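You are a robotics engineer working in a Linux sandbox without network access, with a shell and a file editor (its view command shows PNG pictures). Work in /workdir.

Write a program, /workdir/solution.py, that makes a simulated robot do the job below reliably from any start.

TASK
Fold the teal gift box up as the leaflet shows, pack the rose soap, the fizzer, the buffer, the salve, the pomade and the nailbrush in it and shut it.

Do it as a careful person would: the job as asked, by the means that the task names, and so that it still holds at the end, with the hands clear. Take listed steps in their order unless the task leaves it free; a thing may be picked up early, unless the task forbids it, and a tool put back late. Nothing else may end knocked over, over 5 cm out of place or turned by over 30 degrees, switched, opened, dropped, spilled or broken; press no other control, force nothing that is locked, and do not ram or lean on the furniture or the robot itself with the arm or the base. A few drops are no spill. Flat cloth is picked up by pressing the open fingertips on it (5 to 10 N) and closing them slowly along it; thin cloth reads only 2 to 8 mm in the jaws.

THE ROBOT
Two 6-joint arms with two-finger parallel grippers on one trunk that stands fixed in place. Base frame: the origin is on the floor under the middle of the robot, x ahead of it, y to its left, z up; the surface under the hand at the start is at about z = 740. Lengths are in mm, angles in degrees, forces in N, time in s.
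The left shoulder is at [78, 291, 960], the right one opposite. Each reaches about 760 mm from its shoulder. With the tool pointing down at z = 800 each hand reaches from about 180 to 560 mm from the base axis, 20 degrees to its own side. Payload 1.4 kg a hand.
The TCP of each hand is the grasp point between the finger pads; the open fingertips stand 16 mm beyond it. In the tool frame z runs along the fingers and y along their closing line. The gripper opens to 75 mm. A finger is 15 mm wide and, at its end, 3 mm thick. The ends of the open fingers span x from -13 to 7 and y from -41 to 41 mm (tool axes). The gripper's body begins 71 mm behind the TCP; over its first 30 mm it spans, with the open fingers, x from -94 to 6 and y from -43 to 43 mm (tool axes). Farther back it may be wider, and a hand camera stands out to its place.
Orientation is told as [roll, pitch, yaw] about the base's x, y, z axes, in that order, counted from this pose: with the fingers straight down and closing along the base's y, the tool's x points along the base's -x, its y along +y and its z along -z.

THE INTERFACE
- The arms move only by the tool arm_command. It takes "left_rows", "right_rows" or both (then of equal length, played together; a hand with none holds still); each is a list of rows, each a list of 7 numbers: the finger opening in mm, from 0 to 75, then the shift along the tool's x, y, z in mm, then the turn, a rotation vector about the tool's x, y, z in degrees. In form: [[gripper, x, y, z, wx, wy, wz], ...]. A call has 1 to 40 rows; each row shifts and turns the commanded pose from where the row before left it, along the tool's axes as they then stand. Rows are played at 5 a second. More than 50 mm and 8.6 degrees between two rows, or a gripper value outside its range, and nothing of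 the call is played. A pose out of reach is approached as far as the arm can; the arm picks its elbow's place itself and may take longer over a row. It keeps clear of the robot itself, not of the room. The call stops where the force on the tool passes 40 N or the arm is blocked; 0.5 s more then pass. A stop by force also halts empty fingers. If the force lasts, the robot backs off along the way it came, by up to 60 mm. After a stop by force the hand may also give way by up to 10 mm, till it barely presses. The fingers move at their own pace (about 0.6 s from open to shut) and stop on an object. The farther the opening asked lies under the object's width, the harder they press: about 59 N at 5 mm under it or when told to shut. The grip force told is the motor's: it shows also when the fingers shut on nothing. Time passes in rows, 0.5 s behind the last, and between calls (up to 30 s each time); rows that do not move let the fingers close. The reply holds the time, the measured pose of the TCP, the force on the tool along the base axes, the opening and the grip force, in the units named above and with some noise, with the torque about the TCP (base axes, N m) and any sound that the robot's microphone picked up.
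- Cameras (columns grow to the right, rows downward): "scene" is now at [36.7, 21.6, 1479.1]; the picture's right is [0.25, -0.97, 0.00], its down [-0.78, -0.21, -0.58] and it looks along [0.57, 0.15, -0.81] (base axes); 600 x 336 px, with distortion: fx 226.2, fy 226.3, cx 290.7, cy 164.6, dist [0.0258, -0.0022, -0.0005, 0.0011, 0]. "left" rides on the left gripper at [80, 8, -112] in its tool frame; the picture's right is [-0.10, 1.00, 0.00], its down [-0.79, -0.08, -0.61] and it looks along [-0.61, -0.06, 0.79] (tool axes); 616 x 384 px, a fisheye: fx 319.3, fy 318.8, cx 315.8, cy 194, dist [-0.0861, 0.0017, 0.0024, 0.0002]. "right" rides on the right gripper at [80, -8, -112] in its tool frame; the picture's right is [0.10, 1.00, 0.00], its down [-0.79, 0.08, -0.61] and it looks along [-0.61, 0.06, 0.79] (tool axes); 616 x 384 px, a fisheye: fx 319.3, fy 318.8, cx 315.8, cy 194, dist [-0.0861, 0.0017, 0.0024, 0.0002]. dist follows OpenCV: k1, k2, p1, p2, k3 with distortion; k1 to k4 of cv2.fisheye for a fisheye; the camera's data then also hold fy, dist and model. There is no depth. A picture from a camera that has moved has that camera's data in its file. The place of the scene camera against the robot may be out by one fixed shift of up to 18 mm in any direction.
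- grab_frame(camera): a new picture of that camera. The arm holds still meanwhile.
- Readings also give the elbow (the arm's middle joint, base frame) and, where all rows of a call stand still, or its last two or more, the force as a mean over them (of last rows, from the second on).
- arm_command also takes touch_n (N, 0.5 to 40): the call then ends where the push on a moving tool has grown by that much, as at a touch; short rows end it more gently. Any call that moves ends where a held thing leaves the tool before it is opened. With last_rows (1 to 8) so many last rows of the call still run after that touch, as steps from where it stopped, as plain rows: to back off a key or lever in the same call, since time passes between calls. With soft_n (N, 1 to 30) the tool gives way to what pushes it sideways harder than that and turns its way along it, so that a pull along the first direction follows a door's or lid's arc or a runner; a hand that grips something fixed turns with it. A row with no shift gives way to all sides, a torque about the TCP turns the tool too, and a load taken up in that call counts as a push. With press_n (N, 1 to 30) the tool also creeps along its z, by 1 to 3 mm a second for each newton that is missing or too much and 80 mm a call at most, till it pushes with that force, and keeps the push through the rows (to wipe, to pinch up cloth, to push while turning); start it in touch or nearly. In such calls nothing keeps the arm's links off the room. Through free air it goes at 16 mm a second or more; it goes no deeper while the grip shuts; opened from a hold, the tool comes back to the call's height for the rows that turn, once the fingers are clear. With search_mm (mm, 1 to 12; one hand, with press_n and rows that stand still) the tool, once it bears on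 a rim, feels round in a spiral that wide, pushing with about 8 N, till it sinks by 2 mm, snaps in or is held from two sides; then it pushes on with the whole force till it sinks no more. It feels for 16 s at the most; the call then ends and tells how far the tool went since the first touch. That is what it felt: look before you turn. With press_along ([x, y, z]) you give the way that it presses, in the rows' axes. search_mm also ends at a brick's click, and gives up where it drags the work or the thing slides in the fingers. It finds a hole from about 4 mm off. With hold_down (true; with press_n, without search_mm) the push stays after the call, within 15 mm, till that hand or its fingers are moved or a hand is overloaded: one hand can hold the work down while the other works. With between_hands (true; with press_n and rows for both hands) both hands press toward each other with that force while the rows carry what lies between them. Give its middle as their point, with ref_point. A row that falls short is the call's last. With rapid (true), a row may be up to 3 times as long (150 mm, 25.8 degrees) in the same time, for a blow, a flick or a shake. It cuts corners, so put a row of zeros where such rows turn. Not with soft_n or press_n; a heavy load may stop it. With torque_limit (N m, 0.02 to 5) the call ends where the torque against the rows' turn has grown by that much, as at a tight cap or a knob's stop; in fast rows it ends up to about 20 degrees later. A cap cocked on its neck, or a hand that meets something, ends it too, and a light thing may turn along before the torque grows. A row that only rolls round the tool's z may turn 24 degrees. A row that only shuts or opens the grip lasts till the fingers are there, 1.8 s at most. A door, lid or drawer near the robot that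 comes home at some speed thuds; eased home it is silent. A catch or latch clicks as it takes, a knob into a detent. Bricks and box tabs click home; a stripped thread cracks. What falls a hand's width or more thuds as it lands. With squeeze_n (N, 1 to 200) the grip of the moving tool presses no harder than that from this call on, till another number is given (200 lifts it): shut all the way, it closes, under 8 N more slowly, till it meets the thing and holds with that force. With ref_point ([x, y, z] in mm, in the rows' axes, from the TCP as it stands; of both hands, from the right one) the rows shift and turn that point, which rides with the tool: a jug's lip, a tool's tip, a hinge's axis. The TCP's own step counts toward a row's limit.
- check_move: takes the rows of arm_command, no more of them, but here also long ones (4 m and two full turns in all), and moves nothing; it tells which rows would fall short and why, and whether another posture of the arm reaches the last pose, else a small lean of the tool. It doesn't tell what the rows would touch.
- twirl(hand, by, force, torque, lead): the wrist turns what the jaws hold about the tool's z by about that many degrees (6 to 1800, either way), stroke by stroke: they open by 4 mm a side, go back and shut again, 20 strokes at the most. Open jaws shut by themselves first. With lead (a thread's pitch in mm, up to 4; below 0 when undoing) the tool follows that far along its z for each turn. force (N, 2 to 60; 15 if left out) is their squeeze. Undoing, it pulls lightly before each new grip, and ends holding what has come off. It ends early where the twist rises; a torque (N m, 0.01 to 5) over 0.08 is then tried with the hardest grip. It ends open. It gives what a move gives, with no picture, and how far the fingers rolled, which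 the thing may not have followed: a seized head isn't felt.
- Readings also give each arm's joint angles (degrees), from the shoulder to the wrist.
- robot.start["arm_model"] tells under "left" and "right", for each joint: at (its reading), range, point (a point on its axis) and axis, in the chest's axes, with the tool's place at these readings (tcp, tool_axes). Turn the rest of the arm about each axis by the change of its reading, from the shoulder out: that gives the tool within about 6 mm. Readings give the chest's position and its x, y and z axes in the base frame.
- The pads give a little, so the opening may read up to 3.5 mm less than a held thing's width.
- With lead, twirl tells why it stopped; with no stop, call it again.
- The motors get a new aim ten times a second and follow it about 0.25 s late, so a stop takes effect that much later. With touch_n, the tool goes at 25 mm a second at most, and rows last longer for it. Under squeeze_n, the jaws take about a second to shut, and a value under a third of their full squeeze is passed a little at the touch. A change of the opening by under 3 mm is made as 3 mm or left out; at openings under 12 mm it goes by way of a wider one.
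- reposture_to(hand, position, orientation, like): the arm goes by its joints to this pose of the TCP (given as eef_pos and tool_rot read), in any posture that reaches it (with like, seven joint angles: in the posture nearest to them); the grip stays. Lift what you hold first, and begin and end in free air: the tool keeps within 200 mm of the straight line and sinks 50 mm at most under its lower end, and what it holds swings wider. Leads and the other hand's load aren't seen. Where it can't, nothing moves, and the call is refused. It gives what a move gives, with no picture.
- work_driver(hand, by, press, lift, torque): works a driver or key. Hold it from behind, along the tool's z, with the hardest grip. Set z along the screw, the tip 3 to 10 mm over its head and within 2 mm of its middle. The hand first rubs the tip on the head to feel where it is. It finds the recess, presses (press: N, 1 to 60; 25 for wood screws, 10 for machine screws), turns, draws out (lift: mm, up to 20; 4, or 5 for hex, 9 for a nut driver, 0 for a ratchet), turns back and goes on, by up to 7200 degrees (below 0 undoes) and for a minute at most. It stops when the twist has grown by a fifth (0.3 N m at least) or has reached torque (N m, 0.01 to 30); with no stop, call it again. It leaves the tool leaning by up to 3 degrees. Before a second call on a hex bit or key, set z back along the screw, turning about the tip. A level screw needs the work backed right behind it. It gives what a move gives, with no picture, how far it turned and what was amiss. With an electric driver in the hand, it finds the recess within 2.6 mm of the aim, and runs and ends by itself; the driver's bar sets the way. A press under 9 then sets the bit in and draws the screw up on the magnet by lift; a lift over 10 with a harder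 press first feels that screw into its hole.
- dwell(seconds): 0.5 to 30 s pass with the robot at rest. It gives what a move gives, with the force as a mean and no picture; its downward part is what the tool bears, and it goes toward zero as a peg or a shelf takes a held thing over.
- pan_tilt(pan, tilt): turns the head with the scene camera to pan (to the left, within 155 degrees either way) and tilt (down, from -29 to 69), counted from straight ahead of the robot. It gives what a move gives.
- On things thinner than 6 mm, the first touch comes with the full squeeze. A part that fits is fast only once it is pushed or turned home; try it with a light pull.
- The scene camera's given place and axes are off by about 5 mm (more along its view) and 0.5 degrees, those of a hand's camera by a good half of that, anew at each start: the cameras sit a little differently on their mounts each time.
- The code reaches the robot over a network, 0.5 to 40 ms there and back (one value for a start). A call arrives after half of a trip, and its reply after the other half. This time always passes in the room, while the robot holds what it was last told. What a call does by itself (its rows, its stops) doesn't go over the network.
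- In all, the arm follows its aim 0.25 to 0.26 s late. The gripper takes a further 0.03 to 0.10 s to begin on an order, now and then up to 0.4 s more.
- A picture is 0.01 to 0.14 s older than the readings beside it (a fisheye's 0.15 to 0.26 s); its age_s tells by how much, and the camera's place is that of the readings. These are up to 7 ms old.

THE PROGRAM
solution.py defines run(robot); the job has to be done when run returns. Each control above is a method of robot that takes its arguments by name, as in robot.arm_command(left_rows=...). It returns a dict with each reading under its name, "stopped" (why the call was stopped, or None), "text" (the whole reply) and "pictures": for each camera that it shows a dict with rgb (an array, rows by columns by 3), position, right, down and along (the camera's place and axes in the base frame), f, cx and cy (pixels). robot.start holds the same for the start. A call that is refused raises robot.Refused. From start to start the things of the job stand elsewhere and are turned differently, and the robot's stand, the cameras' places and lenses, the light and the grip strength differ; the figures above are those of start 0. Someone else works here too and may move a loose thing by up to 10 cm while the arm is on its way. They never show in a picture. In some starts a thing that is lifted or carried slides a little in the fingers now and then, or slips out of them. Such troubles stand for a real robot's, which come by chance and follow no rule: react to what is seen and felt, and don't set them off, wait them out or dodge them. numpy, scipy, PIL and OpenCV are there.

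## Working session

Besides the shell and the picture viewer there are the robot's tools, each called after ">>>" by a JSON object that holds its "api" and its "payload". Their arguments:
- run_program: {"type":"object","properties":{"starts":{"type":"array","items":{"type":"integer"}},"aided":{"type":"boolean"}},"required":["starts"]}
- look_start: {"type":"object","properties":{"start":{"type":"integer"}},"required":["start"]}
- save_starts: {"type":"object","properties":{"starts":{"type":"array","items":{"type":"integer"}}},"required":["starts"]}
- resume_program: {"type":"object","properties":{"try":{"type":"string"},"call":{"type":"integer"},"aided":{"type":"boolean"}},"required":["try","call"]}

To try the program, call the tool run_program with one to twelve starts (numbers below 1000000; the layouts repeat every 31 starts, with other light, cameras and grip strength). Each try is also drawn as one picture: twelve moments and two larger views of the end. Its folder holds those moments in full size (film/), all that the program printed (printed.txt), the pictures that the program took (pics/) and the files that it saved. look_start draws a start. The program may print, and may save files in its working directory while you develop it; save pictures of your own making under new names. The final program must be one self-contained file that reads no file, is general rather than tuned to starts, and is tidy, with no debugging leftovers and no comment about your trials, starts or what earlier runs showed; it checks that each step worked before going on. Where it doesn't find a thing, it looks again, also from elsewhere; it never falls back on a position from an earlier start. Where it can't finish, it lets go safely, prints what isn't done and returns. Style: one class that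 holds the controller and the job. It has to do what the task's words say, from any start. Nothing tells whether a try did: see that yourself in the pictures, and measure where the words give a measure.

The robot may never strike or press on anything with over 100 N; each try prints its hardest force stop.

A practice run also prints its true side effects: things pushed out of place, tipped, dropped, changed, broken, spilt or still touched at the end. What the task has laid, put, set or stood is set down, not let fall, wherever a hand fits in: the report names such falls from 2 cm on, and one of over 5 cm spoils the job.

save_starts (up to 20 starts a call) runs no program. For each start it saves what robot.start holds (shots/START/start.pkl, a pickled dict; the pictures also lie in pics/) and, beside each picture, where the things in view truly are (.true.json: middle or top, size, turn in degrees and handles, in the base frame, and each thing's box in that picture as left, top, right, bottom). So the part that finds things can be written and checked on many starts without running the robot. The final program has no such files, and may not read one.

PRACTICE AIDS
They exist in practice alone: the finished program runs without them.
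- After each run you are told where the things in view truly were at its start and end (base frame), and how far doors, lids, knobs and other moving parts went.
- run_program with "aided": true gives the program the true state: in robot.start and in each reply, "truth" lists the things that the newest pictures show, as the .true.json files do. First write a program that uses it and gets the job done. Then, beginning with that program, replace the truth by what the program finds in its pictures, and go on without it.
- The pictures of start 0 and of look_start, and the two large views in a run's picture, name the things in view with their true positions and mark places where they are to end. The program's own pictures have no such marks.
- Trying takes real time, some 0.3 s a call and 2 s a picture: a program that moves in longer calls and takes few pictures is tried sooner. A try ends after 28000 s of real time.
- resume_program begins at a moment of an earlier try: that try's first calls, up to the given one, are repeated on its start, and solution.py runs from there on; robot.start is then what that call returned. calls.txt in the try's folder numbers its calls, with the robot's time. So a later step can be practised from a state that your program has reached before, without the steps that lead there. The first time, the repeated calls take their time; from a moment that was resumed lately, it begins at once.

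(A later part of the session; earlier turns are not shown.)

```bash
cd /workdir && cat src/a_head.py
```

```text
"""Fold the teal mailer box, pack the six toiletries in it and shut it.

Lengths are in mm, angles in degrees, forces in N.  The box frame has its origin under
the middle of the box's floor, x away from the robot, y toward the lid and z up.
"""
from types import SimpleNamespace

import cv2
import numpy as np
from scipy.optimize import least_squares
from scipy.spatial.transform import Rotation

EX, EY, EZ = np.eye(3)
TABLE = 740.0
SIDE = {"left": 1.0, "right": -1.0}
OTHER = {"left": "right", "right": "left"}

TIP = np.array([0.0, 0.0, 16.0])  # between the fingertips, in tool axes
JOINT_LOW = np.array([-148.0, -88.0, 18.0, -88.0, 2.0, -118.0])
JOINT_HIGH = np.array([148.0, 118.0, 150.0, 88.0, 178.0, 118.0])
JOINT_FRICTION = np.array([0.28, 0.72, 0.55, 0.42, 0.40, 0.45])  # lag it causes
JOINT_STIFFNESS = np.array([80.0, 80.0, 80.0, 40.0, 10.0, 10.0])  # N m / rad
# Arm calibration: joint offsets, base shift, base tilt, sag, camera turn, camera shift.
CAL_MEAN = np.r_[np.zeros(9), 0.0, -1.3, 0.06, 0.05, 0.4, 0.7, np.zeros(6)]
CAL_SPREAD = np.r_[[3.0] * 6, [15.0] * 3, 0.7, 0.7, 0.05, 0.1, 0.3, 0.5, [0.4] * 3, [4.0] * 3]

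CARD = 3.0


def unit(v):
    v = np.asarray(v, float)
    return v / np.linalg.norm(v, axis=-1, keepdims=True)


def cos(a):
    return np.cos(np.radians(a))


def sin(a):
    return np.sin(np.radians(a))


def turn(vector):
    """Matrix of a rotation vector."""
    return cv2.Rodrigues(np.radians(np.asarray(vector, float)))[0]


def turn_vector(matrix):
    return Rotation.from_matrix(matrix).as_rotvec(degrees=True)


def tool_axes(along, camera_side):
    """Tool orientation from the way the fingers point and the side its camera is on."""
    z = unit(along)
    x = unit(camera_side - np.dot(camera_side, z) * z)
    return np.column_stack([x, np.cross(z, x), z])


def frame(axes, origin):
    T = np.eye(4)
    T[:3, :3], T[:3, 3] = axes, origin
    return T


def place(T, points):
    return np.asarray(points, float) @ T[:3, :3].T + T[:3, 3]


def inverse_kinematics(hand, p, R):
    """Joint angles of the nominal arm for a TCP pose, None if it is too far."""
    s, x, z = SIDE[hand], R[:, 0], R[:, 2]
    wrist = p - 166.2 * z - 44.0 * x - [60.0, 300.0 * s, 960.0]
    azimuth = np.arctan2(wrist[1], wrist[0])
    out = np.array([np.cos(azimuth), np.sin(azimuth), 0.0])
    across = np.array([-out[1], out[0], 0.0])
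    pitch = np.arctan2(z @ out, z[2]) % (2 * np.pi)
    r = wrist @ out - 73.9 * np.sin(pitch) - 20.0
    h = wrist[2] - 73.9 * np.cos(pitch)
    bend = (r * r + h * h - 264.0**2 - 252.2**2) / (2 * 264.0 * 252.2)
    if abs(bend) > 1:
        return None
    elbow = np.arccos(bend)
    q2 = np.arctan2(r, h) - np.arctan2(252.2 * np.sin(elbow), 264.0 + 252.2 * bend)
    q3 = elbow + np.radians(13.76)
    lean = np.arcsin(np.clip(z @ across, -1, 1))
    link = out * np.sin(pitch) + EZ * np.cos(pitch)
    x0 = out * np.cos(pitch) - EZ * np.sin(pitch)
    y0 = across * np.cos(lean) - link * np.sin(lean)
    roll = np.arctan2(x @ y0, x @ x0)
    return np.degrees([-s * azimuth, q2, q3, pitch - q2 - q3, np.pi / 2 + s * lean, -s * roll])


def forward_kinematics(hand, q):
    """TCP, tool axes, joint places and joint axes of the nominal arm."""
    s = SIDE[hand]
    out = np.array([cos(q[0]), -s * sin(q[0]), 0.0])
    across = np.array([-out[1], out[0], 0.0])
    pitch = q[1] + q[2] + q[3]
    upper, fore, link, x0 = (
        out * sin(a) + EZ * cos(a) for a in (q[1], q[1] + q[2] - 13.76, pitch, pitch + 90)
    )
    foot = np.array([60.0, 300.0 * s, 960.0])
    places = np.cumsum([foot, 20.0 * out, 264.0 * upper, 252.2 * fore, 73.9 * link, 0 * out], 0)
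    lean = s * (q[4] - 90)
    z = link * cos(lean) + across * sin(lean)
    y0 = across * cos(lean) - link * sin(lean)
    x, y = x0 * cos(q[5]) - s * y0 * sin(q[5]), y0 * cos(q[5]) + s * x0 * sin(q[5])
    axes = np.array([-s * EZ, across, across, across, -s * x0, -s * z])
    return places[4] + 166.2 * z + 44.0 * x, np.column_stack([x, y, z]), places, axes


def joint_errors(hand, q, cal):
    """True minus read joint angles: fixed offsets and the sag under the arm's weight."""
    _, R, places, axes = forward_kinematics(hand, q)
    middles = np.vstack([(places[1:4] + places[2:5]) / 2, places[4] + R @ [10.0, 0.0, 62.0]])
    weights = np.array([1.3, 0.9, 0.45, 1.15]) * 9.81e-3
    errors = cal[:6].copy()
    for j in range(1, 5):
        lever = weights[j - 1 :] @ (middles[j - 1 :] - places[j])
        errors[j] += cal[10 + j] * (lever[0] * axes[j, 1] - lever[1] * axes[j, 0])
    return errors


def true_pose(hand, q, cal):
    """Calibrated TCP, tool axes and joint places for joint readings."""
    p, R, places, _ = forward_kinematics(hand, q + joint_errors(hand, q, cal))
    tilt = turn([cal[9], cal[10], 0.0])
    T = frame(tilt, places[0] + cal[6:9] - tilt @ places[0])
    return place(T, p), tilt @ R, place(T, places)


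def true_joints(hand, p, R, cal):
    """Joint readings that put the real TCP at a pose, None if it is too far."""
    tilt = turn([cal[9], cal[10], 0.0])
    foot = np.array([60.0, 300.0 * SIDE[hand], 960.0])
    q = inverse_kinematics(hand, tilt.T @ (p - foot - cal[6:9]) + foot, tilt.T @ R)
    return None if q is None else q - joint_errors(hand, q - cal[:6], cal)


def joint_margin(q):
    return -99.0 if q is None else min((q - JOINT_LOW).min(), (JOINT_HIGH - q).min())


def arm_spheres(hand, q, cal, opening):
    """Rows of x, y, z, radius that cover fingers, gripper, camera and arm."""
    s = SIDE[hand]
    spheres = []
    for back in (3, 10, 18, 27, 38, 52, 70):
        radius = 2.5 + 0.15 * back
        for x in np.linspace(9 - radius, radius - 5 - 0.69 * back, 2 if back < 15 else 4):
            y = opening / 2 + radius - 1
            spheres += [(x, y, 16 - back, radius), (x, -y, 16 - back, radius)]
    spheres += [(x, y, -86, 17) for x in (-79, -56, -32, -9) for y in (-28, 0, 28)]
    spheres += [(-44, 0, z, 32) for z in (-112, -138, -164)]
    spheres += [(x, 8 * s, -127, 9) for x in range(0, 72, 12)] + [(88, 8 * s, -122, 22)]
    spheres = np.array(spheres, float)
    p, R, places = true_pose(hand, q, cal)
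    spheres[:, :3] = spheres[:, :3] @ R.T + p
    motor = s * forward_kinematics(hand, q)[3][4]
    links = [(*(places[4] + 50 * motor), 33), (*((places[3] + places[4]) / 2 + 30 * motor), 30)]
    links += [(*c, 40) for c in np.linspace(places[3], places[2], 8)]
    links += [(*c, 50) for c in np.linspace(places[2], places[1], 6)]
    return np.vstack([spheres, links])


def make_panels():
    """The flat blank: each panel's parent, crease, outward direction, length and outline."""

    def mirrored(points):
        return [(-x, y) for x, y in points[::-1]]

    def panel(parent, crease, outward, outline):
        outline = np.array(outline, float)
        return SimpleNamespace(
            parent=parent,
            crease=np.array([*crease, CARD / 2]),
            outward=np.array([*outward, 0.0]),
            length=((outline - crease) @ outward).max(),
            outline=outline,
        )

    middle = {
        "floor": (None, 0.0, 1, [(96.5, -81.6), (96.5, 81.6)]),
        "front wall": ("floor", -81.6, -1, [(96.5, -130.7), (96.5, -81.6)]),
        "rim": ("front wall", -130.7, -1, [(94, -137.3), (94, -130.7)]),
        "inner wall": ("rim", -137.3, -1, [(91, -183.3), (94, -137.3)]),
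        "back wall": ("floor", 81.6, 1, [(95.5, 81.6), (95.5, 130.6)]),
        "lid": ("back wall", 130.6, 1, [(92, 130.6), (92, 283.7)]),
        "flap": ("lid", 283.7, 1, [(87, 283.7), (75, 324.7)]),
    }
    panels = {
        name: panel(parent, (0, y), (0, way), half + mirrored(half))
        for name, (parent, y, way, half) in middle.items()
    }
    wall = [(96.5, -78), (145.6, -78), (145.6, 78), (96.5, 78)]
    front_ear = [(99, -78), (99, -137.5), (133, -137.5), (144, -119), (144, -78)]
    back_ear = [(99, 78), (144, 78), (144, 117), (133, 134.5), (99, 134.5)]
    wing = [(92, 137.5), (100, 139.5), (108, 144), (117.5, 154.5), (133, 181), (133, 261)]
    for side, s, shape in (("near", -1, mirrored), ("far", 1, list)):
        name = side + " wall"
        panels[name] = panel("floor", (96.5 * s, 0), (s, 0), shape(wall))
        panels[side + " front ear"] = panel(name, (121 * s, -78), (0, -1), shape(front_ear))
        panels[side + " back ear"] = panel(name, (121 * s, 78), (0, 1), shape(back_ear))
        panels[side + " wing"] = panel("lid", (92 * s, 221), (s, 0), shape(wing + [(92, 276.5)]))
    return panels


PANELS = make_panels()
CREASES = list(PANELS)[1:]


def panel_frames(box, angles):
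    """For each panel the transform from the flat blank to where it is folded to."""
    frames = {"floor": box}
    for name in CREASES:
        panel = PANELS[name]
        R = turn(angles[name] * np.array([panel.outward[1], -panel.outward[0], 0.0]))
        frames[name] = frames[panel.parent] @ frame(R, panel.crease - R @ panel.crease)
    return frames


def make_edges():
    """Points and outward normals along every panel's outline, and the panels' face planes."""
    points, normals, owners, planes = [], [], [], []
    carried = np.zeros((len(PANELS), len(CREASES)))
    for index, (name, panel) in enumerate(PANELS.items()):
        faces = [(0, 0, -1, 0)]
        for a, b in zip(panel.outline, np.roll(panel.outline, -1, 0)):
            length = np.linalg.norm(b - a)
            normal = np.array([b[1] - a[1], a[0] - b[0]]) / length
            faces.append((*normal, 0, -normal @ a))
            for t in np.linspace(3, length - 3, max(1, int(length / 5))):
                points.append((*(a + (b - a) * t / length), CARD / 2))
                normals.append((*normal, 0))
                owners.append(index)
        planes.append(faces + [(0, 0, 1, -CARD)] * (9 - len(faces)))
        while name != "floor":
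            carried[index, CREASES.index(name)] = 1
            name = PANELS[name].parent
    return SimpleNamespace(
        points=np.array(points),
        normals=np.array(normals),
        owners=np.array(owners),
        planes=np.array(planes, float),
        carried=carried,
    )


EDGES = make_edges()


def cast(eye, rays, frames):
    """Distance along each ray to each of the panels in frames, infinite for a miss."""
    planes = np.array(
        [EDGES.planes[list(PANELS).index(n)] @ np.linalg.inv(T) for n, T in frames.items()]
    )
    slope = planes[..., :3] @ rays.T
    t = -(planes @ [*eye, 1.0])[..., None] / (slope + 1e-12)
    enter = np.where(slope < 0, t, 0.0).max(1)
    leave = np.where(slope >= 0, t, np.inf).min(1)
    return np.where(enter < leave, enter, np.inf)


def project(view, points):
    """Pixels of points of the room."""
    X = (np.asarray(points, float) - view.eye) @ view.axes
    k = view.distortion
    if view.fisheye:
        r = np.hypot(X[..., 0], X[..., 1]) + 1e-9
        t = np.minimum(np.arctan2(r, X[..., 2]), 1.5)
        flat = X[..., :2] * (t * np.polyval([*k[3::-1], 1], t * t) / r)[..., None]
    else:
        x, y = (X[..., i] / np.maximum(X[..., 2], 1) for i in (0, 1))
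        r2 = np.minimum(x * x + y * y, 4)
        gain = np.polyval([k[4], k[1], k[0], 1], r2) + 2 * (k[2] * y + k[3] * x)
        flat = np.stack([x * gain + k[3] * r2, y * gain + k[2] * r2], -1)
    return flat * view.focal + view.centre


def sight_lines(view, pixels):
    """Unit rays through pixels, in the room's axes."""
    pixels = np.asarray(pixels, float).reshape(-1, 1, 2)
    K = np.diag([*view.focal, 1.0])
    K[:2, 2] = view.centre
    if view.fisheye:
        flat = cv2.fisheye.undistortPoints(pixels, K, view.distortion[:4])
    else:
        flat = cv2.undistortPoints(pixels, K, view.distortion)
    return unit(np.column_stack([flat[:, 0], np.ones(len(flat))])) @ view.axes.T


def at_height(view, rays, z):
    return view.eye + rays * ((z - view.eye[2]) / np.minimum(rays[:, 2], -1e-3))[:, None]


def sample(image, pixels):
    pixels = pixels.astype(np.float32)
    return cv2.remap(image, pixels[..., 0], pixels[..., 1], cv2.INTER_LINEAR, None, 1)


def unhidden(view, rays):
    """Which rays lie in the picture and pass clear of the robot's arms."""
    pixels = project(view, view.eye + 100 * rays)
    inside = ((pixels > 5) & (pixels < np.array(view.rgb.shape[1::-1]) - 6)).all(1)
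    offsets = view.arms[:, :3] - view.eye
    distances = np.linalg.norm(offsets, axis=1)
    outside = distances > view.arms[:, 3] + 15
    widths = (view.arms[outside, 3] + 2) / distances[outside] + 0.01
    hidden = (rays @ unit(offsets[outside]).T > np.sqrt(1 - widths**2)).any(1)
    return inside & ~hidden & (rays @ view.axes[:, 2] > 0.5)


def outline(view, frames):
    """The box's edge points that should show against the background or against other panels.

    Gives the points, the directions away from the card, the panels they belong to and
    whether they stand against the background.
    """
    T = np.array(list(frames.values()))[EDGES.owners]
    middle = np.einsum("nij,nj->ni", T[:, :3, :3], EDGES.points) + T[:, :3, 3]
    side = np.einsum("nij,nj->ni", T[:, :3, :3], EDGES.normals)
    face = T[:, :3, 2]
    rays = unit(middle - view.eye)
    face = -face * np.sign((rays * face).sum(1) * (rays * side).sum(1))[:, None]
    points = middle + face * CARD / 2
    away = unit(np.cross(np.cross(side, face), rays) + 1e-9)
    away *= np.sign((away * (side + face)).sum(1))[:, None]
    rays = unit(points - view.eye)
    keep = unhidden(view, rays)
    points, away, rays, owners = points[keep], away[keep], rays[keep], EDGES.owners[keep]
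    behind = np.min([cast(view.eye, rays + away * gap, frames) for gap in (0.003, 0.014)], (0, 1))
    keep = behind > np.linalg.norm(points - view.eye, axis=1) + 10
    return points[keep], away[keep], owners[keep], np.isinf(behind[keep])


def find_edges(view, points, away, free, reach):
    """Look across each expected edge for the real one.  Gives its pixel and if it was found."""
    pixels = project(view, points)
    across = unit(project(view, points + away) - pixels)
    steps = np.arange(-reach - 3, reach + 3.1, 0.5)
    lines = pixels[:, None] + across[:, None] * steps[:, None]
    colour, teal = sample(view.rgb, lines), sample(view.teal, lines)
    change = np.linalg.norm(colour[:, 8:-4] - colour[:, 4:-8], axis=2)
    inner, outer = teal[:, :-12] > 0.5, teal[:, 12:] > 0.5
    peak = (change >= np.roll(change, 1, 1)) & (change >= np.roll(change, -1, 1))
    contrast = np.where(free[:, None], teal[:, 3:-9] - teal[:, 9:-3], change / 40)
    score = contrast * (inner & (outer != free[:, None]) & peak & (contrast > 0.2))
    best = (score / (1 + (steps[6:-6] / reach) ** 2)).argmax(1)
    rows = np.arange(len(best))
    near = colour[rows[:, None], best[:, None] + np.arange(13)]
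    slope = np.einsum("nkc,nc->nk", np.diff(near, axis=1), near[:, 8] - near[:, 4])
    slope = np.maximum(slope - 0.4 * slope.max(1)[:, None], 0) + 1e-9
    offset = steps[best] + slope @ (np.arange(12) * 0.5 + 0.25) / slope.sum(1)
    return pixels + across * offset[:, None], score[rows, best] > 0


def fit_box(view, box, angles, pivot, spread, reaches):
    """Fit the box's pose and crease angles to its edges in one picture.

    spread is how far the guess may be out: three shifts, three turns about pivot, then the
    creases.  reaches are the search distances in pixels, from coarse to fine.
    """
    change = np.zeros(len(spread))
    fit = SimpleNamespace(quality=0.0)
    for reach in (*reaches, None):
        R = turn(change[3:6])
        fit.box = frame(R, pivot + change[:3] - R @ pivot) @ box
        fit.angles = {n: angles[n] + d for n, d in zip(CREASES, change[6:])}
        if reach is None:
            return fit
        frames = panel_frames(fit.box, fit.angles)
        points, away, owners, free = outline(view, frames)
        fit.quality = 0.0
        if free.sum() < 25:
            return fit
        pixels, found = find_edges(view, points, away, free, reach)
        found &= free | (reach <= 4)
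        if found.sum() < 20:
            return fit
        expected = free.sum()
        points, away, owners, free = points[found], away[found], owners[found], free[found]
        error = (sight_lines(view, pixels[found]) - unit(points - view.eye)) * away
        error = error.sum(1) * view.focal[0]
        gain = away * (view.focal[0] / np.linalg.norm(points - view.eye, axis=1))[:, None]
        J = [*gain.T, *np.radians(np.cross(points - pivot, gain)).T]
        for name, carried in zip(CREASES, EDGES.carried[owners].T):
            T = frames[name]
            arm = points - place(T, PANELS[name].crease)
            axis = np.cross(T[:3, :3] @ PANELS[name].outward, T[:3, 2])
            J.append(np.radians(np.cross(arm, gain) @ axis) * carried)
        J = np.array(J).T
        step = np.zeros(len(spread))
        for scale in reach * np.array([1.0, 0.5, 0.25, 0.25]):
            weight = np.where(free, 1.0, 0.3) / (1 + ((error - J @ step) / scale) ** 2) ** 2
            fit.information = J.T @ (J * weight[:, None]) * (3 / reach)
            total = fit.information + np.diag(spread**-2.0)
            pull = J.T @ (weight * error) * (3 / reach) - change / spread**2
            step = np.linalg.solve(total, pull)
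        change += step
        fit.spread = np.sqrt(np.diag(np.linalg.inv(total)))
        fit.quality = (free & (abs(error - J @ step) < 1.5)).sum() / expected
```

```bash
cd /workdir && cat src/b_motion.py src/c_sight.py
```

```text
class BoxPacker:
    """The two-arm controller and the job.  A step that cannot be done raises RuntimeError."""

    def __init__(self, robot):
        self.robot = robot
        self.reading = robot.start
        self.arms = {}
        for hand in SIDE:
            self.arms[hand] = SimpleNamespace(cal=CAL_MEAN.copy(), opening=75.0, box=None)
            self.resync(hand)
        self.head = np.eye(4)  # correction of the scene camera's given place
        self.box = np.eye(4)  # mirrored when the lid lies to the robot's right
        self.angles = dict.fromkeys(CREASES, 0.0)
        self.front_hand, self.lid_hand = "right", "left"
        self.set_share = 0.68  # share of a fold beyond its elastic range that the card keeps

    # ------------------------------------------------------------------ motion

    def joints(self, hand):
        """Joint readings, made finer by the reading of the tool's pose."""
        angles = Rotation.from_euler("xyz", self.reading[hand + "_tool_rot"], degrees=True)
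        R = angles.as_matrix() @ np.diag([-1.0, 1.0, -1.0])
        fine = inverse_kinematics(hand, np.array(self.reading[hand + "_eef_pos"]), R)
        read = np.delete(self.reading[hand + "_joint angles"], 2)
        return read if fine is None else np.clip(fine, read - 0.05, read + 0.05)

    def opening(self, hand):
        return self.reading[hand + "_opening"]

    def resync(self, hand):
        """Take the measured pose as the commanded one."""
        arm = self.arms[hand]
        arm.goal = self.joints(hand)
        arm.command = forward_kinematics(hand, arm.goal)[:2]
        arm.lead, arm.push, arm.point, arm.rows = np.zeros(6), np.zeros(3), TIP, []

    def pose(self, hand, point=TIP, q=None):
        """Where a point of the tool is, and the tool's axes."""
        p, R, _ = true_pose(hand, self.joints(hand) if q is None else q, self.arms[hand].cal)
        return p + R @ point, R

    def solve(self, hand, p, R, point=TIP):
        return true_joints(hand, p - R @ point, R, self.arms[hand].cal)

    def spheres(self, hand, q=None):
        q = self.joints(hand) if q is None else q
        return arm_spheres(hand, q, self.arms[hand].cal, self.opening(hand))

    def add_row(self, hand):
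        """Queue the command that holds the goal against friction and gives the wanted push."""
        arm = self.arms[hand]
        p, R, places, axes = forward_kinematics(hand, arm.goal)
        torque = np.cross(axes, p + R @ arm.point - places) @ arm.push / 1000
        q = arm.goal + arm.lead + np.degrees(torque / JOINT_STIFFNESS)
        p, R = forward_kinematics(hand, np.clip(q, JOINT_LOW, JOINT_HIGH))[:2]
        shift, twist = p - arm.command[0], turn_vector(arm.command[1].T @ R)
        parts = int(max(np.linalg.norm(shift) / 48, np.linalg.norm(twist) / 8.4)) + 1
        for part in range(parts):
            now = arm.command[1] @ turn(twist * part / parts)
            arm.rows.append(np.r_[arm.opening, now.T @ shift / parts, twist / parts].tolist())
        arm.command = p, R

    def add_goal(self, hand, q):
        arm = self.arms[hand]
        step = q - arm.goal
        limit = np.maximum(JOINT_FRICTION, abs(arm.lead) - 0.1 * abs(step))
        arm.lead = np.clip(arm.lead + 3 * step, -limit, limit)
        arm.goal = q
        self.add_row(hand)

    def add_line(self, hand, p=None, R=None, point=None, opening=None, push=None, step=15.0):
        """Queue a straight move of a point of the tool; what is not given stays as it is."""
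        arm = self.arms[hand]
        arm.point = arm.point if point is None else point
        arm.opening = arm.opening if opening is None else float(np.clip(opening, 0, 75))
        p0, R0 = self.pose(hand, arm.point, arm.goal)
        push0 = arm.push
        shift = np.zeros(3) if p is None else p - p0
        twist = np.zeros(3) if R is None else turn_vector(R0.T @ R)
        more = np.zeros(3) if push is None else push - push0
        count = int(np.linalg.norm([shift / step, twist / 4, more / 4], axis=1).max()) + 1
        for t in np.arange(1, count + 1) / count:
            q = self.solve(hand, p0 + shift * t, R0 @ turn(twist * t), arm.point)
            if joint_margin(q) < 0:
                self.play()
                raise RuntimeError(f"the {hand} hand cannot reach")
            arm.push = push0 + more * t
            self.add_goal(hand, q)

    def play(self, **options):
        """Send the queued rows of both arms, and check that they were carried out."""
        while any(arm.rows for arm in self.arms.values()):
            count = min(40, max(len(arm.rows) for arm in self.arms.values()))
            rows = {}
            for hand, arm in self.arms.items():
                if arm.rows:
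                    rows[hand + "_rows"] = (arm.rows + [[arm.opening] + [0.0] * 6] * count)[:count]
                    arm.rows = arm.rows[count:]
            self.reading = self.robot.arm_command(**rows, **options)
            if self.reading["stopped"] or "short by" in self.reading["text"]:
                for hand in SIDE:
                    self.resync(hand)
                raise RuntimeError(self.reading["stopped"] or "an arm fell short of its way")

    def move(self, hand, *where, squeeze=None, **how):
        self.add_line(hand, *where, **how)
        self.play(**({"squeeze_n": squeeze} if squeeze else {}))

    def wait(self, seconds=0.5):
        self.reading = self.robot.dwell(seconds=seconds)

    def settle(self, hand, tolerance=1.2):
        """Take out what friction has left between the goal and the arm."""
        arm = self.arms[hand]
        for _ in range(3):
            miss = self.pose(hand)[0] - self.pose(hand, q=arm.goal)[0]
            if np.linalg.norm(miss) < tolerance:
                break
            error = arm.goal - self.joints(hand)
            way = np.sign(error)
            lead = way * np.clip(way * arm.lead + abs(error), 0.7 * JOINT_FRICTION, 3.0)
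            arm.lead = np.where(abs(error) < 0.07, arm.lead, lead)
            self.add_row(hand)
            self.play()

    def headroom(self, hand, q, height):
        """How far the hand is above a height over the table, and above the robot's deck."""
        spheres = self.spheres(hand, q)[:-12]
        floor = np.where(spheres[:, 0] - spheres[:, 3] < 180, 915.0, TABLE + height)
        return (spheres[:, 2] - spheres[:, 3] - floor).min()

    def add_swing(self, hand, goal, height=60.0, opening=None):
        """Queue a move by the joints, arched so that the hand keeps its height."""
        if joint_margin(goal) < 0:
            raise RuntimeError(f"the {hand} hand cannot reach")
        arm = self.arms[hand]
        arm.opening = arm.opening if opening is None else opening
        start = arm.goal
        count = int(abs((goal - start) / [3.0, 3.0, 4.0, 5.0, 5.0, 6.0]).max() * 1.3) + 2
        for t in np.arange(1, count) / count:
            q = start + (goal - start) * (t - 0.06 * sin(360 * t))
            for _ in range(int(2.5 * count * min(t, 1 - t))):
                if self.headroom(hand, q, height) > 0:
                    break
                q[1] -= 1.0
            self.add_goal(hand, q)
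        self.add_goal(hand, goal)

    def park(self, *hands):
        for hand in hands:
            self.add_swing(hand, np.array([-45.0, 5.0, 92.0, 75.0, 90.0, 0.0]), 100.0)
        self.play()

    def box_pose(self, box, at, along, side, offset=np.zeros(3)):
        """Room pose for a pose in the box frame; offset leads from the tip to the point meant."""
        B = box[:3, :3]
        R = tool_axes(B @ along, B @ side)
        return place(box, at), R, TIP + R.T @ B @ offset

    def add_reach(self, hand, *pose, push=None, **how):
        """Queue a straight move in the box frame, as this hand last saw the box."""
        box = self.arms[hand].box
        push = None if push is None else box[:3, :3] @ push
        self.add_line(hand, *self.box_pose(box, *pose), push=push, **how)

    def reach(self, hand, *pose, squeeze=None, **how):
        self.add_reach(hand, *pose, **how)
        self.play(**({"squeeze_n": squeeze} if squeeze else {}))

    def hover(self, hand, *pose, height=60.0, opening=None):
        self.arms[hand].box = self.box
        self.add_swing(hand, self.solve(hand, *self.box_pose(self.box, *pose)), height, opening)
        self.play()

    def margin(self, hand, *pose):
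        return joint_margin(self.solve(hand, *self.box_pose(self.box, *pose)))

    def in_box(self, hand):
        """Where the tool's working point is in the box frame."""
        arm = self.arms[hand]
        return place(np.linalg.inv(arm.box), self.pose(hand, arm.point)[0])

    def lift(self, hand, height=75.0):
        """Stop pressing and go straight up."""
        arm = self.arms[hand]
        self.add_line(hand, push=np.zeros(3))
        p = self.pose(hand, arm.point, arm.goal)[0]
        self.move(hand, np.r_[p[:2], max(p[2], TABLE + height)], step=12.0)

    # ------------------------------------------------------------------- sight

    def snap(self, camera):
        """Take a picture and give it the camera's calibrated place."""
        self.wait()
        picture = self.robot.grab_frame(camera=camera)["pictures"][camera]
        rgb = np.asarray(picture["rgb"], np.float32)
        r, g, b = cv2.split(cv2.GaussianBlur(rgb, (0, 0), 0.7))
        u, _, v = np.linalg.svd(np.column_stack([picture[k] for k in ("right", "down", "along")]))
        view = SimpleNamespace(
            camera=camera,
            rgb=rgb,
            teal=np.clip((np.minimum(g, b) - r - 0.3 * abs(g - b)) / (g + b + 10) / 0.22, 0, 1),
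            focal=np.array([picture["f"], picture.get("fy", picture["f"])]),
            centre=np.array([picture["cx"], picture["cy"]]),
            distortion=np.array(picture.get("dist", [0.0] * 5), float),
            fisheye=picture.get("model") == "fisheye",
            mount=frame(u @ v, picture["position"]),
            arms=np.vstack([self.spheres(hand) for hand in SIDE]),
        )
        if camera in SIDE:
            view.joints = self.joints(camera)
            p, R = forward_kinematics(camera, view.joints)[:2]
            view.mount = np.linalg.inv(frame(R, p)) @ view.mount
        T = self.camera_frame(view)
        view.axes, view.eye = T[:3, :3], T[:3, 3]
        return view

    def camera_frame(self, view, cal=None):
        if view.camera == "scene":
            return self.head @ view.mount
        cal = self.arms[view.camera].cal if cal is None else cal
        p, R, _ = true_pose(view.camera, view.joints, cal)
        return frame(R, p) @ view.mount

    @staticmethod
    def laid_flat(box):
        """The nearest pose in which the box's floor lies on the table."""
        x = unit(box[:3, 0] * [1, 1, 0])
        y = np.cross(EZ, x) * np.sign(np.linalg.det(box))
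        return frame(np.column_stack([x, y, EZ]), [*box[:2, 3], TABLE])

    def box_guesses(self, view, yaws):
        """Poses in which the box covers the picture's largest teal patch, the best first."""
        count, labels, stats, _ = cv2.connectedComponentsWithStats(np.uint8(view.teal > 0.5))
        pixels = np.argwhere(np.ones(labels.shape)[::4, ::4]) * 4
        rays = sight_lines(view, pixels[:, ::-1])
        spots = at_height(view, rays, TABLE)
        near = (abs(spots[:, :2] - [420, 0]) < [330, 520]).all(1) & unhidden(view, rays)
        rays, spots, labels = rays[near], spots[near], labels[tuple(pixels[near].T)]
        if not labels.any():
            return []
        patch = labels == np.bincount(labels)[1:].argmax() + 1
        guesses = []
        for yaw in yaws:
            box = frame(turn(yaw * EZ) @ self.box[:3, :3], spots[patch].mean(0))
            for _ in range(2):
                covered = np.isfinite(cast(view.eye, rays, panel_frames(box, self.angles))).any(0)
                if covered.any():
                    box[:3, 3] += spots[patch].mean(0) - spots[covered].mean(0)
            guesses.append(((covered != patch).sum(), box))
        return [box for _, box in sorted(guesses, key=lambda guess: guess[0])]

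    def find_box(self, yaws=range(-40, 41, 10)):
        """With both arms out of the way, find the box in the scene camera's picture."""
        self.park(*SIDE)
        spread = np.r_[20, 20, 12, 0.5, 0.5, 8, [0.1 + 0.05 * self.angles[n] for n in CREASES]]
        for pan, tilt in ((0, 62), (15, 52), (-15, 52)):
            self.reading = self.robot.pan_tilt(pan=pan, tilt=tilt)
            view = self.snap("scene")
            fits = [
                fit_box(view, box, self.angles, box[:3, 3], spread, (10, 6, 4, 2, 2))
                for box in self.box_guesses(view, yaws)[:4]
            ]
            fit = max(fits, key=lambda fit: fit.quality, default=None)
            if fit and fit.quality > 0.7:
                self.box, self.angles = self.laid_flat(fit.box), fit.angles
                self.head = self.box @ np.linalg.inv(fit.box) @ self.head
                return
        raise RuntimeError("the box cannot be found")

    def scan_crease(self, view, name, candidates):
        """The angle of one crease that explains the teal in a picture best."""
        moving = [n for n, row in zip(PANELS, EDGES.carried) if row[CREASES.index(name)]]
        pixels = np.argwhere(np.ones(view.teal.shape)[::5, ::5]) * 5
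        rays = sight_lines(view, pixels[:, ::-1])
        box = self.arms[view.camera].box
        fixed = {n: T for n, T in panel_frames(box, self.angles).items() if n not in moving}
        useful = unhidden(view, rays) & np.isinf(cast(view.eye, rays, fixed)).all(0)
        teal, rays = view.teal[tuple(pixels[useful].T)] > 0.5, rays[useful]
        costs = []
        for angle in candidates:
            frames = panel_frames(box, {**self.angles, name: angle})
            covered = np.isfinite(cast(view.eye, rays, {n: frames[n] for n in moving})).any(0)
            costs.append((covered != teal).sum() + 0.2 * abs(angle - self.angles[name]))
        return candidates[np.argmin(costs)]

    def look(self, hand, *changed):
        """Measure the box from a hand's camera; changed are creases that were just worked."""
        view = self.snap(hand)
        tip = self.pose(hand)[0]
        loose = [15 if n in changed else 0.3 + 0.03 * abs(self.angles[n]) for n in CREASES]
        spread = np.r_[8, 8, 2.5, 0.4, 0.4, 3, loose]
        fit = fit_box(view, self.box, self.angles, tip, spread, (30, 16, 8, 4, 3))
        self.arms[hand].box = fit.box
        for name in changed:
            angle = self.scan_crease(view, name, np.arange(0.0, 125.0, 5.0))
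            if abs(angle - fit.angles[name]) > 5:
                other = fit_box(view, fit.box, {**fit.angles, name: angle}, tip, spread, (8, 4, 3))
                fit = max(fit, other, key=lambda fit: fit.quality)
        self.fit = fit
        if fit.quality < 0.6:
            raise RuntimeError("the box is not where it was")
        self.arms[hand].box, self.box, self.angles = fit.box, self.laid_flat(fit.box), fit.angles

    def viewpoints(self, hand, count):
        """Well spread postures from which a hand's camera sees much of the flat blank."""
        random = np.random.default_rng(1)
        postures = []
        for _ in range(1500):
            heading = turn(EZ * (random.uniform(-115, 115) - 30 * SIDE[hand]))
            R = turn([*random.uniform(-32, 32, 2), 0]) @ heading @ tool_axes(-EZ, -EX)
            target = place(self.box, [random.uniform(-70, 70), random.uniform(-110, 250), 0])
            eye = target - R @ [-0.4, 0.0, 0.92] * random.uniform(190, 300)
            tip = eye - R @ [80.0, 0.0, -128.0]
            q = self.solve(hand, tip, R)
            if tip[2] > TABLE + 55 and tip[1] * SIDE[hand] > -120 and joint_margin(q) > 5:
                x = self.spheres(hand, q)[:-12, 0]
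                if x.max() < 530 and x.min() > 150 and self.headroom(hand, q, 50.0) > 5:
                    postures.append((eye[2], q))
        postures = np.array([q for _, q in sorted(postures, key=lambda entry: -entry[0])])
        chosen = list(postures[:1])
        while len(chosen) < min(count, len(postures)):
            apart = np.linalg.norm((postures[:, None] - chosen) * [1, 1, 1, 1, 1.5, 0.7], axis=2)
            chosen.append(postures[apart.min(1).argmax()])
        return chosen[:1] + sorted(chosen[1:], key=lambda q: q[5] * -np.sign(chosen[0][5]))

    def calibrate_arm(self, hand):
        """Learn the arm's and its camera's errors from pictures of the flat blank."""
        arm = self.arms[hand]
        spread = np.r_[25, 25, 15, 4, 4, 4, [0.1] * len(CREASES)]
        sightings = []

        def misfit(cal):
            errors = [(cal - CAL_MEAN) / CAL_SPREAD]
            for view, tip, box, weight in sightings:
                moved = frame(view.axes, view.eye) @ np.linalg.inv(self.camera_frame(view, cal))
                D = moved @ self.box @ np.linalg.inv(box)
                errors.append(weight @ np.r_[place(D, tip) - tip, turn_vector(D[:3, :3])])
            return np.concatenate(errors)

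        for q in self.viewpoints(hand, 12):
            self.add_swing(hand, q, opening=0.0)
            self.play()
            view, tip = self.snap(hand), self.pose(hand)[0]
            fit = fit_box(view, self.box, self.angles, tip, spread, (50, 40, 25, 12, 6, 3, 3))
            if fit.quality > 0.65:
                seen = np.linalg.inv(fit.information[:6, :6] + np.diag(spread[:6] ** -2))
                doubt = seen + np.diag([0.4] * 3 + [0.08] * 3) ** 2
                sightings.append((view, tip, fit.box, np.linalg.cholesky(np.linalg.inv(doubt)).T))
                arm.cal = least_squares(misfit, arm.cal, loss="soft_l1", f_scale=2, max_nfev=8).x
        self.park(hand)
        self.misfit = misfit(arm.cal)
        return len(sightings) >= 8 and np.mean(misfit(arm.cal) ** 2) < 4

    def calibrate(self):
        """Find the flat blank and calibrate both arms on it."""
        self.find_box(range(0, 360, 10))
        self.box[:3, 0] *= np.sign(self.box[0, 0])
        self.lid_hand = "left" if self.box[1, 1] > 0 else "right"
        self.front_hand = OTHER[self.lid_hand]
        for hand in SIDE:
            for _ in range(3):
                before = self.box
                calibrated = self.calibrate_arm(hand)
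                self.find_box()
                if calibrated and abs((self.box - before) * [200, 200, 0, 1]).max() < 2.5:
                    break
            else:
                raise RuntimeError(f"the {hand} arm cannot be calibrated")
```

```bash
cd /workdir && cat src/d_fold.py src/z_dev.py build.py mock.py
```

```text
    # ----------------------------------------------------------------- folding

    def slant(self, hand, at, lean):
        """Finger and camera directions, in the box frame, of a tool that leans to its shoulder."""
        out = unit((place(self.box, at) - [60.0, 300.0 * SIDE[hand], 0.0]) * [1, 1, 0])
        out = self.box[:3, :3].T @ out
        return out * sin(lean) - EZ * cos(lean), -out

    def slide_blank(self, x, y):
        """Slide the blank square to the robot, with a fingertip of each hand pressed on it."""
        spots = {self.front_hand: np.array([0.0, -40, CARD]), self.lid_hand: np.array([0.0, 190, CARD])}
        mirror = SIDE[self.lid_hand]
        goal = frame(np.diag([1.0, mirror, 1.0]), [x, y * mirror, TABLE])
        for _ in range(6):
            start = self.box
            ways = {hand: place(goal, spot) - place(start, spot) for hand, spot in spots.items()}
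            far = max(np.linalg.norm(way) for way in ways.values())
            if far < 9:
                return
            slants = {}
            for hand, spot in spots.items():
                for lean in (10, 20, 30, 38):
                    slants[hand] = self.slant(hand, spot, lean)
                    if self.margin(hand, spot + 70 * EZ, *slants[hand]) > 20:
                        break
                self.hover(hand, spot + 70 * EZ, *slants[hand], opening=0.0)
            for hand, spot in spots.items():
                self.look(hand)
                self.reach(hand, spot + 4 * EZ, *slants[hand], step=10.0)
            for hand, spot in spots.items():
                self.add_reach(hand, spot, *slants[hand], push=-7 * EZ)
            self.play()
            twist = turn_vector(goal[:3, :3] @ start[:3, :3].T)
            for hand, spot in spots.items():
                first = self.pose(hand, q=self.arms[hand].goal)[0] - place(start, spot)
                pull = 4 * ways[hand] / max(np.linalg.norm(ways[hand]), 15)
                self.add_line(hand, push=pull * 0.99 - 7 * EZ)
                for t in np.linspace(0, 1, int(far / 8) + 2)[1:]:
                    box = frame(turn(twist * t) @ start[:3, :3], (start + (goal - start) * t)[:3, 3])
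                    self.add_line(hand, place(box, spot) + first)
            self.play()
            for hand in spots:
                self.add_line(hand, self.pose(hand)[0] + 3 * EZ, push=np.zeros(3))
            self.play()
            for hand in spots:
                self.lift(hand)
            self.box = goal
            self.find_box()
        raise RuntimeError("the blank does not slide into place")

    @staticmethod
    def pinch_pose(crease, outward, side, back, roll, gap, height=0.0):
        """One fingertip stands back from a crease; the other is rolled up about it."""
        across = outward * cos(roll) + EZ * sin(roll)
        along = outward * sin(roll) - EZ * cos(roll)
        anchor = crease - back * outward + (CARD / 2 + 2 * sin(roll) + height) * EZ
        return anchor, along, side, -across * gap / 2

    @staticmethod
    def pinch_gap(length, back, roll, angle):
        """The opening at which such a pinch holds a panel at an angle."""
        if angle - roll < 90:
            return back * cos(roll) + length * cos(angle - roll) + CARD / 2 * sin(angle - roll)
        return (CARD / 2 + back * sin(angle) + CARD * cos(angle)) / sin(angle - roll)

    def plan_pinch(self, hand, panel, shifts):
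        """The place on the crease and the side for the camera that let the hand roll farthest."""
        tangent = np.cross(EZ, panel.outward)
        plans = []
        for shift in shifts:
            for side in (tangent, -tangent):
                place_ = (panel.crease + shift * tangent, panel.outward, side)
                margin = min(self.margin(hand, *self.pinch_pose(*place_, back, -3, 75, 65)) for back in (18, 50))
                for roll in range(0, 51, 5):
                    rolled = min(self.margin(hand, *self.pinch_pose(*place_, back, roll, gap)) for back, gap in ((20, 75), (48, 30)))
                    if min(margin, rolled) < 2:
                        break
                    plans.append((roll + 0.1 * min(margin, rolled, 20) - 0.02 * abs(shift), roll, place_))
        if not plans:
            raise RuntimeError("a crease is out of reach")
        return max(plans, key=lambda plan: plan[0])[1:]

    def pinch(self, hand, place_, length, angle, goal, roll):
        """Pin the card behind a crease with one finger and fold the panel over with the other.

        A flat panel is taken by its edge, by friction.  Gives the angle that it was folded to.
        """
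        farthest = (length - 8) * sin(goal - roll) / sin(roll)
        back = min(48.0, farthest, 69.0 - length * cos(angle))
        level = -2.8 if angle < 8 else 0.0
        press = (22.0 if angle < 8 else 18.0) * -EZ
        self.reach(hand, *self.pinch_pose(*place_, back, level, 75, 55), opening=75.0)
        self.reach(hand, *self.pinch_pose(*place_, back, level, 75, 6), step=10.0)
        self.settle(hand)
        self.add_reach(hand, *self.pinch_pose(*place_, back, level, 75), step=3.0)
        self.reach(hand, *self.pinch_pose(*place_, back, level, 75), push=press)
        for t in np.linspace(0, 1, 5):
            now = level + (roll - level) * t
            asked = self.pinch_gap(length, back, now, angle + (goal - angle) * t) - 9 * (1 - t)
            gap = max(asked, self.opening(hand) - 6)
            self.add_reach(hand, *self.pinch_pose(*place_, back, now, gap), opening=asked, step=3.0)
            self.move(hand, squeeze=12.0 if angle < 8 else 14.0)
        self.reach(hand, *self.pinch_pose(*place_, back, roll, self.opening(hand)))
        angles = np.arange(roll, 180.0)
        gaps = np.array([self.pinch_gap(length, back, roll, a) for a in angles])
        reached = angles[abs(gaps - self.opening(hand) - 1).argmin()]
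        for gap in np.linspace(self.opening(hand), 75, 5)[1:]:
            self.add_reach(hand, *self.pinch_pose(*place_, back, roll, gap), opening=gap)
        self.add_reach(hand, *self.pinch_pose(*place_, back, roll, 75), push=np.zeros(3))
        self.add_reach(hand, *self.pinch_pose(*place_, back, roll - 8, 75, 20))
        self.reach(hand, *self.pinch_pose(*place_, 50, 0, 75, 65))
        return reached

    def fold(self, hand, name, rest, limit, shifts=(0, -35, 35)):
        """Fold a flat panel over, at most to limit, until it stays near the angle rest."""
        panel = PANELS[name]
        roll, place_ = self.plan_pinch(hand, panel, shifts)
        self.hover(hand, *self.pinch_pose(*place_, 50, 0, 75, 65), opening=75.0)
        self.look(hand, name)
        for _ in range(7):
            angle = self.angles[name]
            if angle > rest - 4:
                return
            goal = min(limit, 18 + rest / self.set_share)
            reached = self.pinch(hand, place_, panel.length, angle, goal, roll)
            self.angles[name] = max(angle, (reached - 18) * self.set_share)
            self.look(hand, name)
            if reached > goal - 6 and angle > 20:
                self.set_share = float(np.clip(self.angles[name] / (goal - 18), 0.5, 0.9))
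                if goal == limit and self.angles[name] < angle + 3:
                    break
        if self.angles[name] < rest - 20:
            raise RuntimeError(f"the {name} does not stay up")

    def bring_blank(self):
        self.slide_blank(400, -150)
        self.slide_blank(400, -105)

    def fold_side_walls(self):
        for name in ("far wall", "near wall"):
            self.fold(self.front_hand, name, 88, 146)

    def fold_wings(self):
        for name in ("far wing", "near wing"):
            self.fold(self.lid_hand, name, 93, 170, (0, -20, 20))
        self.fold(self.lid_hand, "flap", 100, 172, (0, -20, 20))

    def steps(self):
        return [self.calibrate, self.bring_blank, self.fold_side_walls, self.fold_wings]


import pickle, os, sys, time, traceback
np.set_printoptions(precision=1, suppress=True, linewidth=200)
TRUE = {'left side':'near wall','right side':'far wall','wall top':'rim','lid flap':'flap','left lid wing':'near wing','right lid wing':'far wing'}
class Spy:
    def __init__(s, r, n): s.r=r; s.start=r.start; s.Refused=r.Refused; s.n=n; s.log=[]; s.seen={}; s.new={}
    def __getattr__(s, k):
        def f(**a):
            o=getattr(s.r,k)(**a); s.n+=1; s.log.append((s.n,k,a,o))
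            ex=[l for l in o['text'].split('\n') if not l.startswith(('time','left_','right_','chest','head','left joints','right joints'))]
            if k=='arm_command' and ex: print('  !!',s.n,' | '.join(ex)[:260])
            for t in o.get('truth',[]):
                n=t['name'][14:]; n=TRUE.get(n,n).replace('left','near').replace('right','far')
                if 'now' in t and abs(s.seen.get(n,0)-t['now'])>1.4: s.seen[n]=t['now']; s.new[n]='%.0f'%t['now']
                if t['name']=='teal gift box':
                    b=np.array([*t['centre'][:2],t['yaw'],t['tilt']])
                    if abs(b-s.seen.get('box',0)).max()>1.5: s.seen['box']=b; s.new['box']='%g,%g,y%g,t%g'%tuple(b)
            return o
        return f
    def news(s):
        o=' '.join(f'{k}={v}' for k,v in s.new.items()); s.new={}; return o
class Dev(BoxPacker):
    def play(s, **o):
        hs=[h for h,a in s.arms.items() if a.rows]
        try: super().play(**o)
        finally:
            f=sys._getframe(1)
            while f.f_code.co_name in('move','reach','hover','lift','settle'): f=f.f_back
            for h in hs:
                a=s.arms[h]
                if a.box is not None and f.f_code.co_name not in('park','calibrate_arm'):
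                    B=a.box[:3,:3].T; r=lambda v:' '.join('%.0f'%x for x in v)
                    print('   .',s.robot.n,f.f_code.co_name,h[0],'at',r(s.in_box(h)),'e',r(B@(s.pose(h,a.point)[0]-s.pose(h,a.point,a.goal)[0])),'F',r(B@s.reading[h+'_force']),'g%.0f/%.0f'%(s.opening(h),a.opening),s.robot.news())
    def look(s,h,*c):
        s.fit=None
        try: return super().look(h,*c)
        finally:
            f=s.fit
            if f: print(' look',s.robot.n,h[0],'q%.2f'%f.quality,f.box[:3,3],'yaw%.1f'%np.degrees(np.arctan2(f.box[1,0],f.box[0,0])),'tilt',np.degrees(f.box[:2,2]),*['%s~%.0f'%(n,f.angles[n])+'(%.0f)'%s.robot.seen.get(n,0) for n in c],s.robot.news())
    def find_box(s,*a):
        super().find_box(*a); print(' found',s.robot.n,s.box[:3,3],'yaw%.1f'%np.degrees(np.arctan2(s.box[1,0],s.box[0,0])),s.robot.news())
    def calibrate_arm(s,h):
        ok=super().calibrate_arm(h); print(' cal',h,ok,(len(s.misfit)-21)//6,'%.2f'%np.mean(s.misfit**2),s.arms[h].cal); return ok
def run(robot):
    st=pickle.loads(STATE) if STATE else {'n':0}
    spy=Spy(robot,st.pop('n')); d=Dev(spy); d.__dict__.update(st); marks={}
    try:
        for name in STEPS or [f.__name__ for f in d.steps()]:
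            print('==',name,'from call',spy.n,'t=%.0f'%d.reading['time'])
            marks[name]=pickle.dumps({**{k:v for k,v in d.__dict__.items() if k not in('robot','fit','misfit')},'n':spy.n})
            (d.attempt(getattr(d,name)) if hasattr(d,'attempt') and RETRY else getattr(d,name)()) if hasattr(d,name) else globals()[name](d)
        marks['end']=pickle.dumps({**{k:v for k,v in d.__dict__.items() if k not in('robot','fit','misfit')},'n':spy.n}); print('== end',spy.n)
    except Exception as e:
        print('FAILED',spy.n,repr(e),[(f.name,f.lineno) for f in traceback.extract_tb(e.__traceback__)[1:]])
    print('last',{k:(round(v) if k!='box' else v) for k,v in spy.seen.items()})
    if not hasattr(robot,'mock'): pickle.dump(marks,open('marks.pkl','wb')); pickle.dump((robot.start,spy.log),open('log.pkl','wb'))
"""build.py [rundir:mark|-] [steps,comma] [extra.py]  -> dev solution.py"""
import sys,glob,pickle,os
a=sys.argv[1:]+[None]*3
src=''.join(open(f).read() for f in sorted(glob.glob('src/[a-x]*.py')))+open('src/z_dev.py').read()
st=None
if a[0] and a[0]!='-':
    d,m=a[0].split(':'); d=glob.glob(f'runs/{d}*')[0]; st=pickle.load(open(d+'/marks.pkl','rb'))[m]; print('resume',os.path.basename(d),'call',pickle.loads(st)['n'])
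src+=f"\nRETRY={bool(os.environ.get('RETRY'))}\nSTEPS={a[1].split(',') if a[1] and a[1]!='-' else None}\n"+(open(a[2]).read() if a[2] else '')+f"\nSTATE={st!r}\n"
open('solution.py','w').write(src)
"""kinematic dry run of solution.py; vision is stubbed"""
import sys,io,contextlib,pickle,numpy as np
g={}; exec(compile(open('solution.py').read(),'solution.py','exec'),g); globals().update({k:v for k,v in g.items() if not k.startswith('__')})
import lib
ST=int(sys.argv[1]) if len(sys.argv)>1 else 31
JOINT_STIFFNESS[:]=1e9; JOINT_FRICTION[:]=0
R0=np.diag([-1.,1,-1]); D=[]; msgs=[]
class Mock:
    mock=True
    class Refused(Exception): pass
    def __init__(s):
        s.start=pickle.loads(STATE)['reading'] if STATE else lib.start(ST); s.L={**s.start,'text':'time','truth':[],'stopped':None}
        s.T={h:(np.array(s.L[h+'_eef_pos']),lib.rpy(*s.L[h+'_tool_rot'])) for h in SIDE}; s.n=0
    def arm_command(s,left_rows=None,right_rows=None,**k):
        rows={h:r for h,r in (('left',left_rows),('right',right_rows)) if r}; w={}; d=D[0]; s.n+=1
        for i in range(len(left_rows or right_rows)):
            for h,r in rows.items():
                r=r[i]; assert np.linalg.norm(r[1:4])<50 and np.linalg.norm(r[4:])<8.6,r
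                p,R=s.T[h]; p=p+R@r[1:4]; R=R@turn(r[4:]); s.T[h]=p,R; q=inverse_kinematics(h,p,R)
                s.L.update({h+'_eef_pos':list(p),h+'_tool_rot':list(lib.to_rpy(R)),h+'_joint angles':list(np.insert(q,2,0)),h+'_opening':r[0]})
                if joint_margin(q)<3: w[h+' q']=q.round()
            B={h:arm_spheres(h,inverse_kinematics(h,*s.T[h]),d.arms[h].cal,s.L[h+'_opening']) for h in SIDE}
            a,b=B['left'],B['right']; m=(np.linalg.norm(a[:,None,:3]-b[:,:3],axis=2)-a[:,3:]-b[:,3]).min()
            if m<20: w['hands']=round(min(w.get('hands',99),m))
            for h in rows:
                C=B[h]; z=(C[56:,2]-C[56:,3]).min()-740
                if z<22: w[h+' table']=round(min(z,w.get(h+' table',99)))
                C=C[:-6]; z=(np.hypot(np.maximum(C[:,0]-160-d.arms[h].cal[6],0),np.maximum(C[:,2]-893,0))-C[:,3]).min()
                if z<15: w[h+' deck']=round(min(z,w.get(h+' deck',99)))
                z=(C[:,0]+C[:,3]).max()
                if z>590: w[h+' xmax']=round(max(z,w.get(h+' xmax',0)))
            s.L['time']+=.2
        if w:
            f=sys._getframe(); ln=[]
            while f:
                if f.f_code.co_filename=='solution.py' and f.f_code.co_name not in('f','play','run','move','reach'): ln.append(f'{f.f_code.co_name}:{f.f_lineno}'+(' '+f.f_locals['name'] if 'name' in f.f_locals else ''))
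                f=f.f_back
            msgs.append(f'call {s.n} {w} {ln[:3]}')
        return dict(s.L)
    def dwell(s,**k): return dict(s.L)
    pan_tilt=dwell
def init(s,r):
    BoxPacker.__init__(s,r); D.append(s)
def add_row(s,h):
    if not hasattr(s,'synced'):
        s.synced=1
        for k,a in s.arms.items(): m.T[k]=a.command=forward_kinematics(k,a.goal)[:2]
    BoxPacker.add_row(s,h)
def look(s,h,*c): s.arms[h].box=s.box
def find_box(s,yaws=()):
    s.park(*SIDE)
    if len(yaws)>20: o,y=lib.boxpose(lib.truth(ST)); s.box=frame(turn(y*EZ),o)
def cal(s,h):
    for q in s.viewpoints(h,12): s.add_swing(h,q); s.play()
    s.park(h); return True
Dev.__init__=init; Dev.look=look; Dev.find_box=find_box; Dev.calibrate_arm=cal; Dev.add_row=add_row
m=Mock(); out=io.StringIO()
with contextlib.redirect_stdout(out): run(m)
print('\n'.join([l for l in out.getvalue().split('\n') if l.startswith(('FAIL','#'))]+msgs[:int(os.environ.get('N',12))])); print('calls',m.n,'time',round(m.L['time']),'warnings',len(msgs))
```

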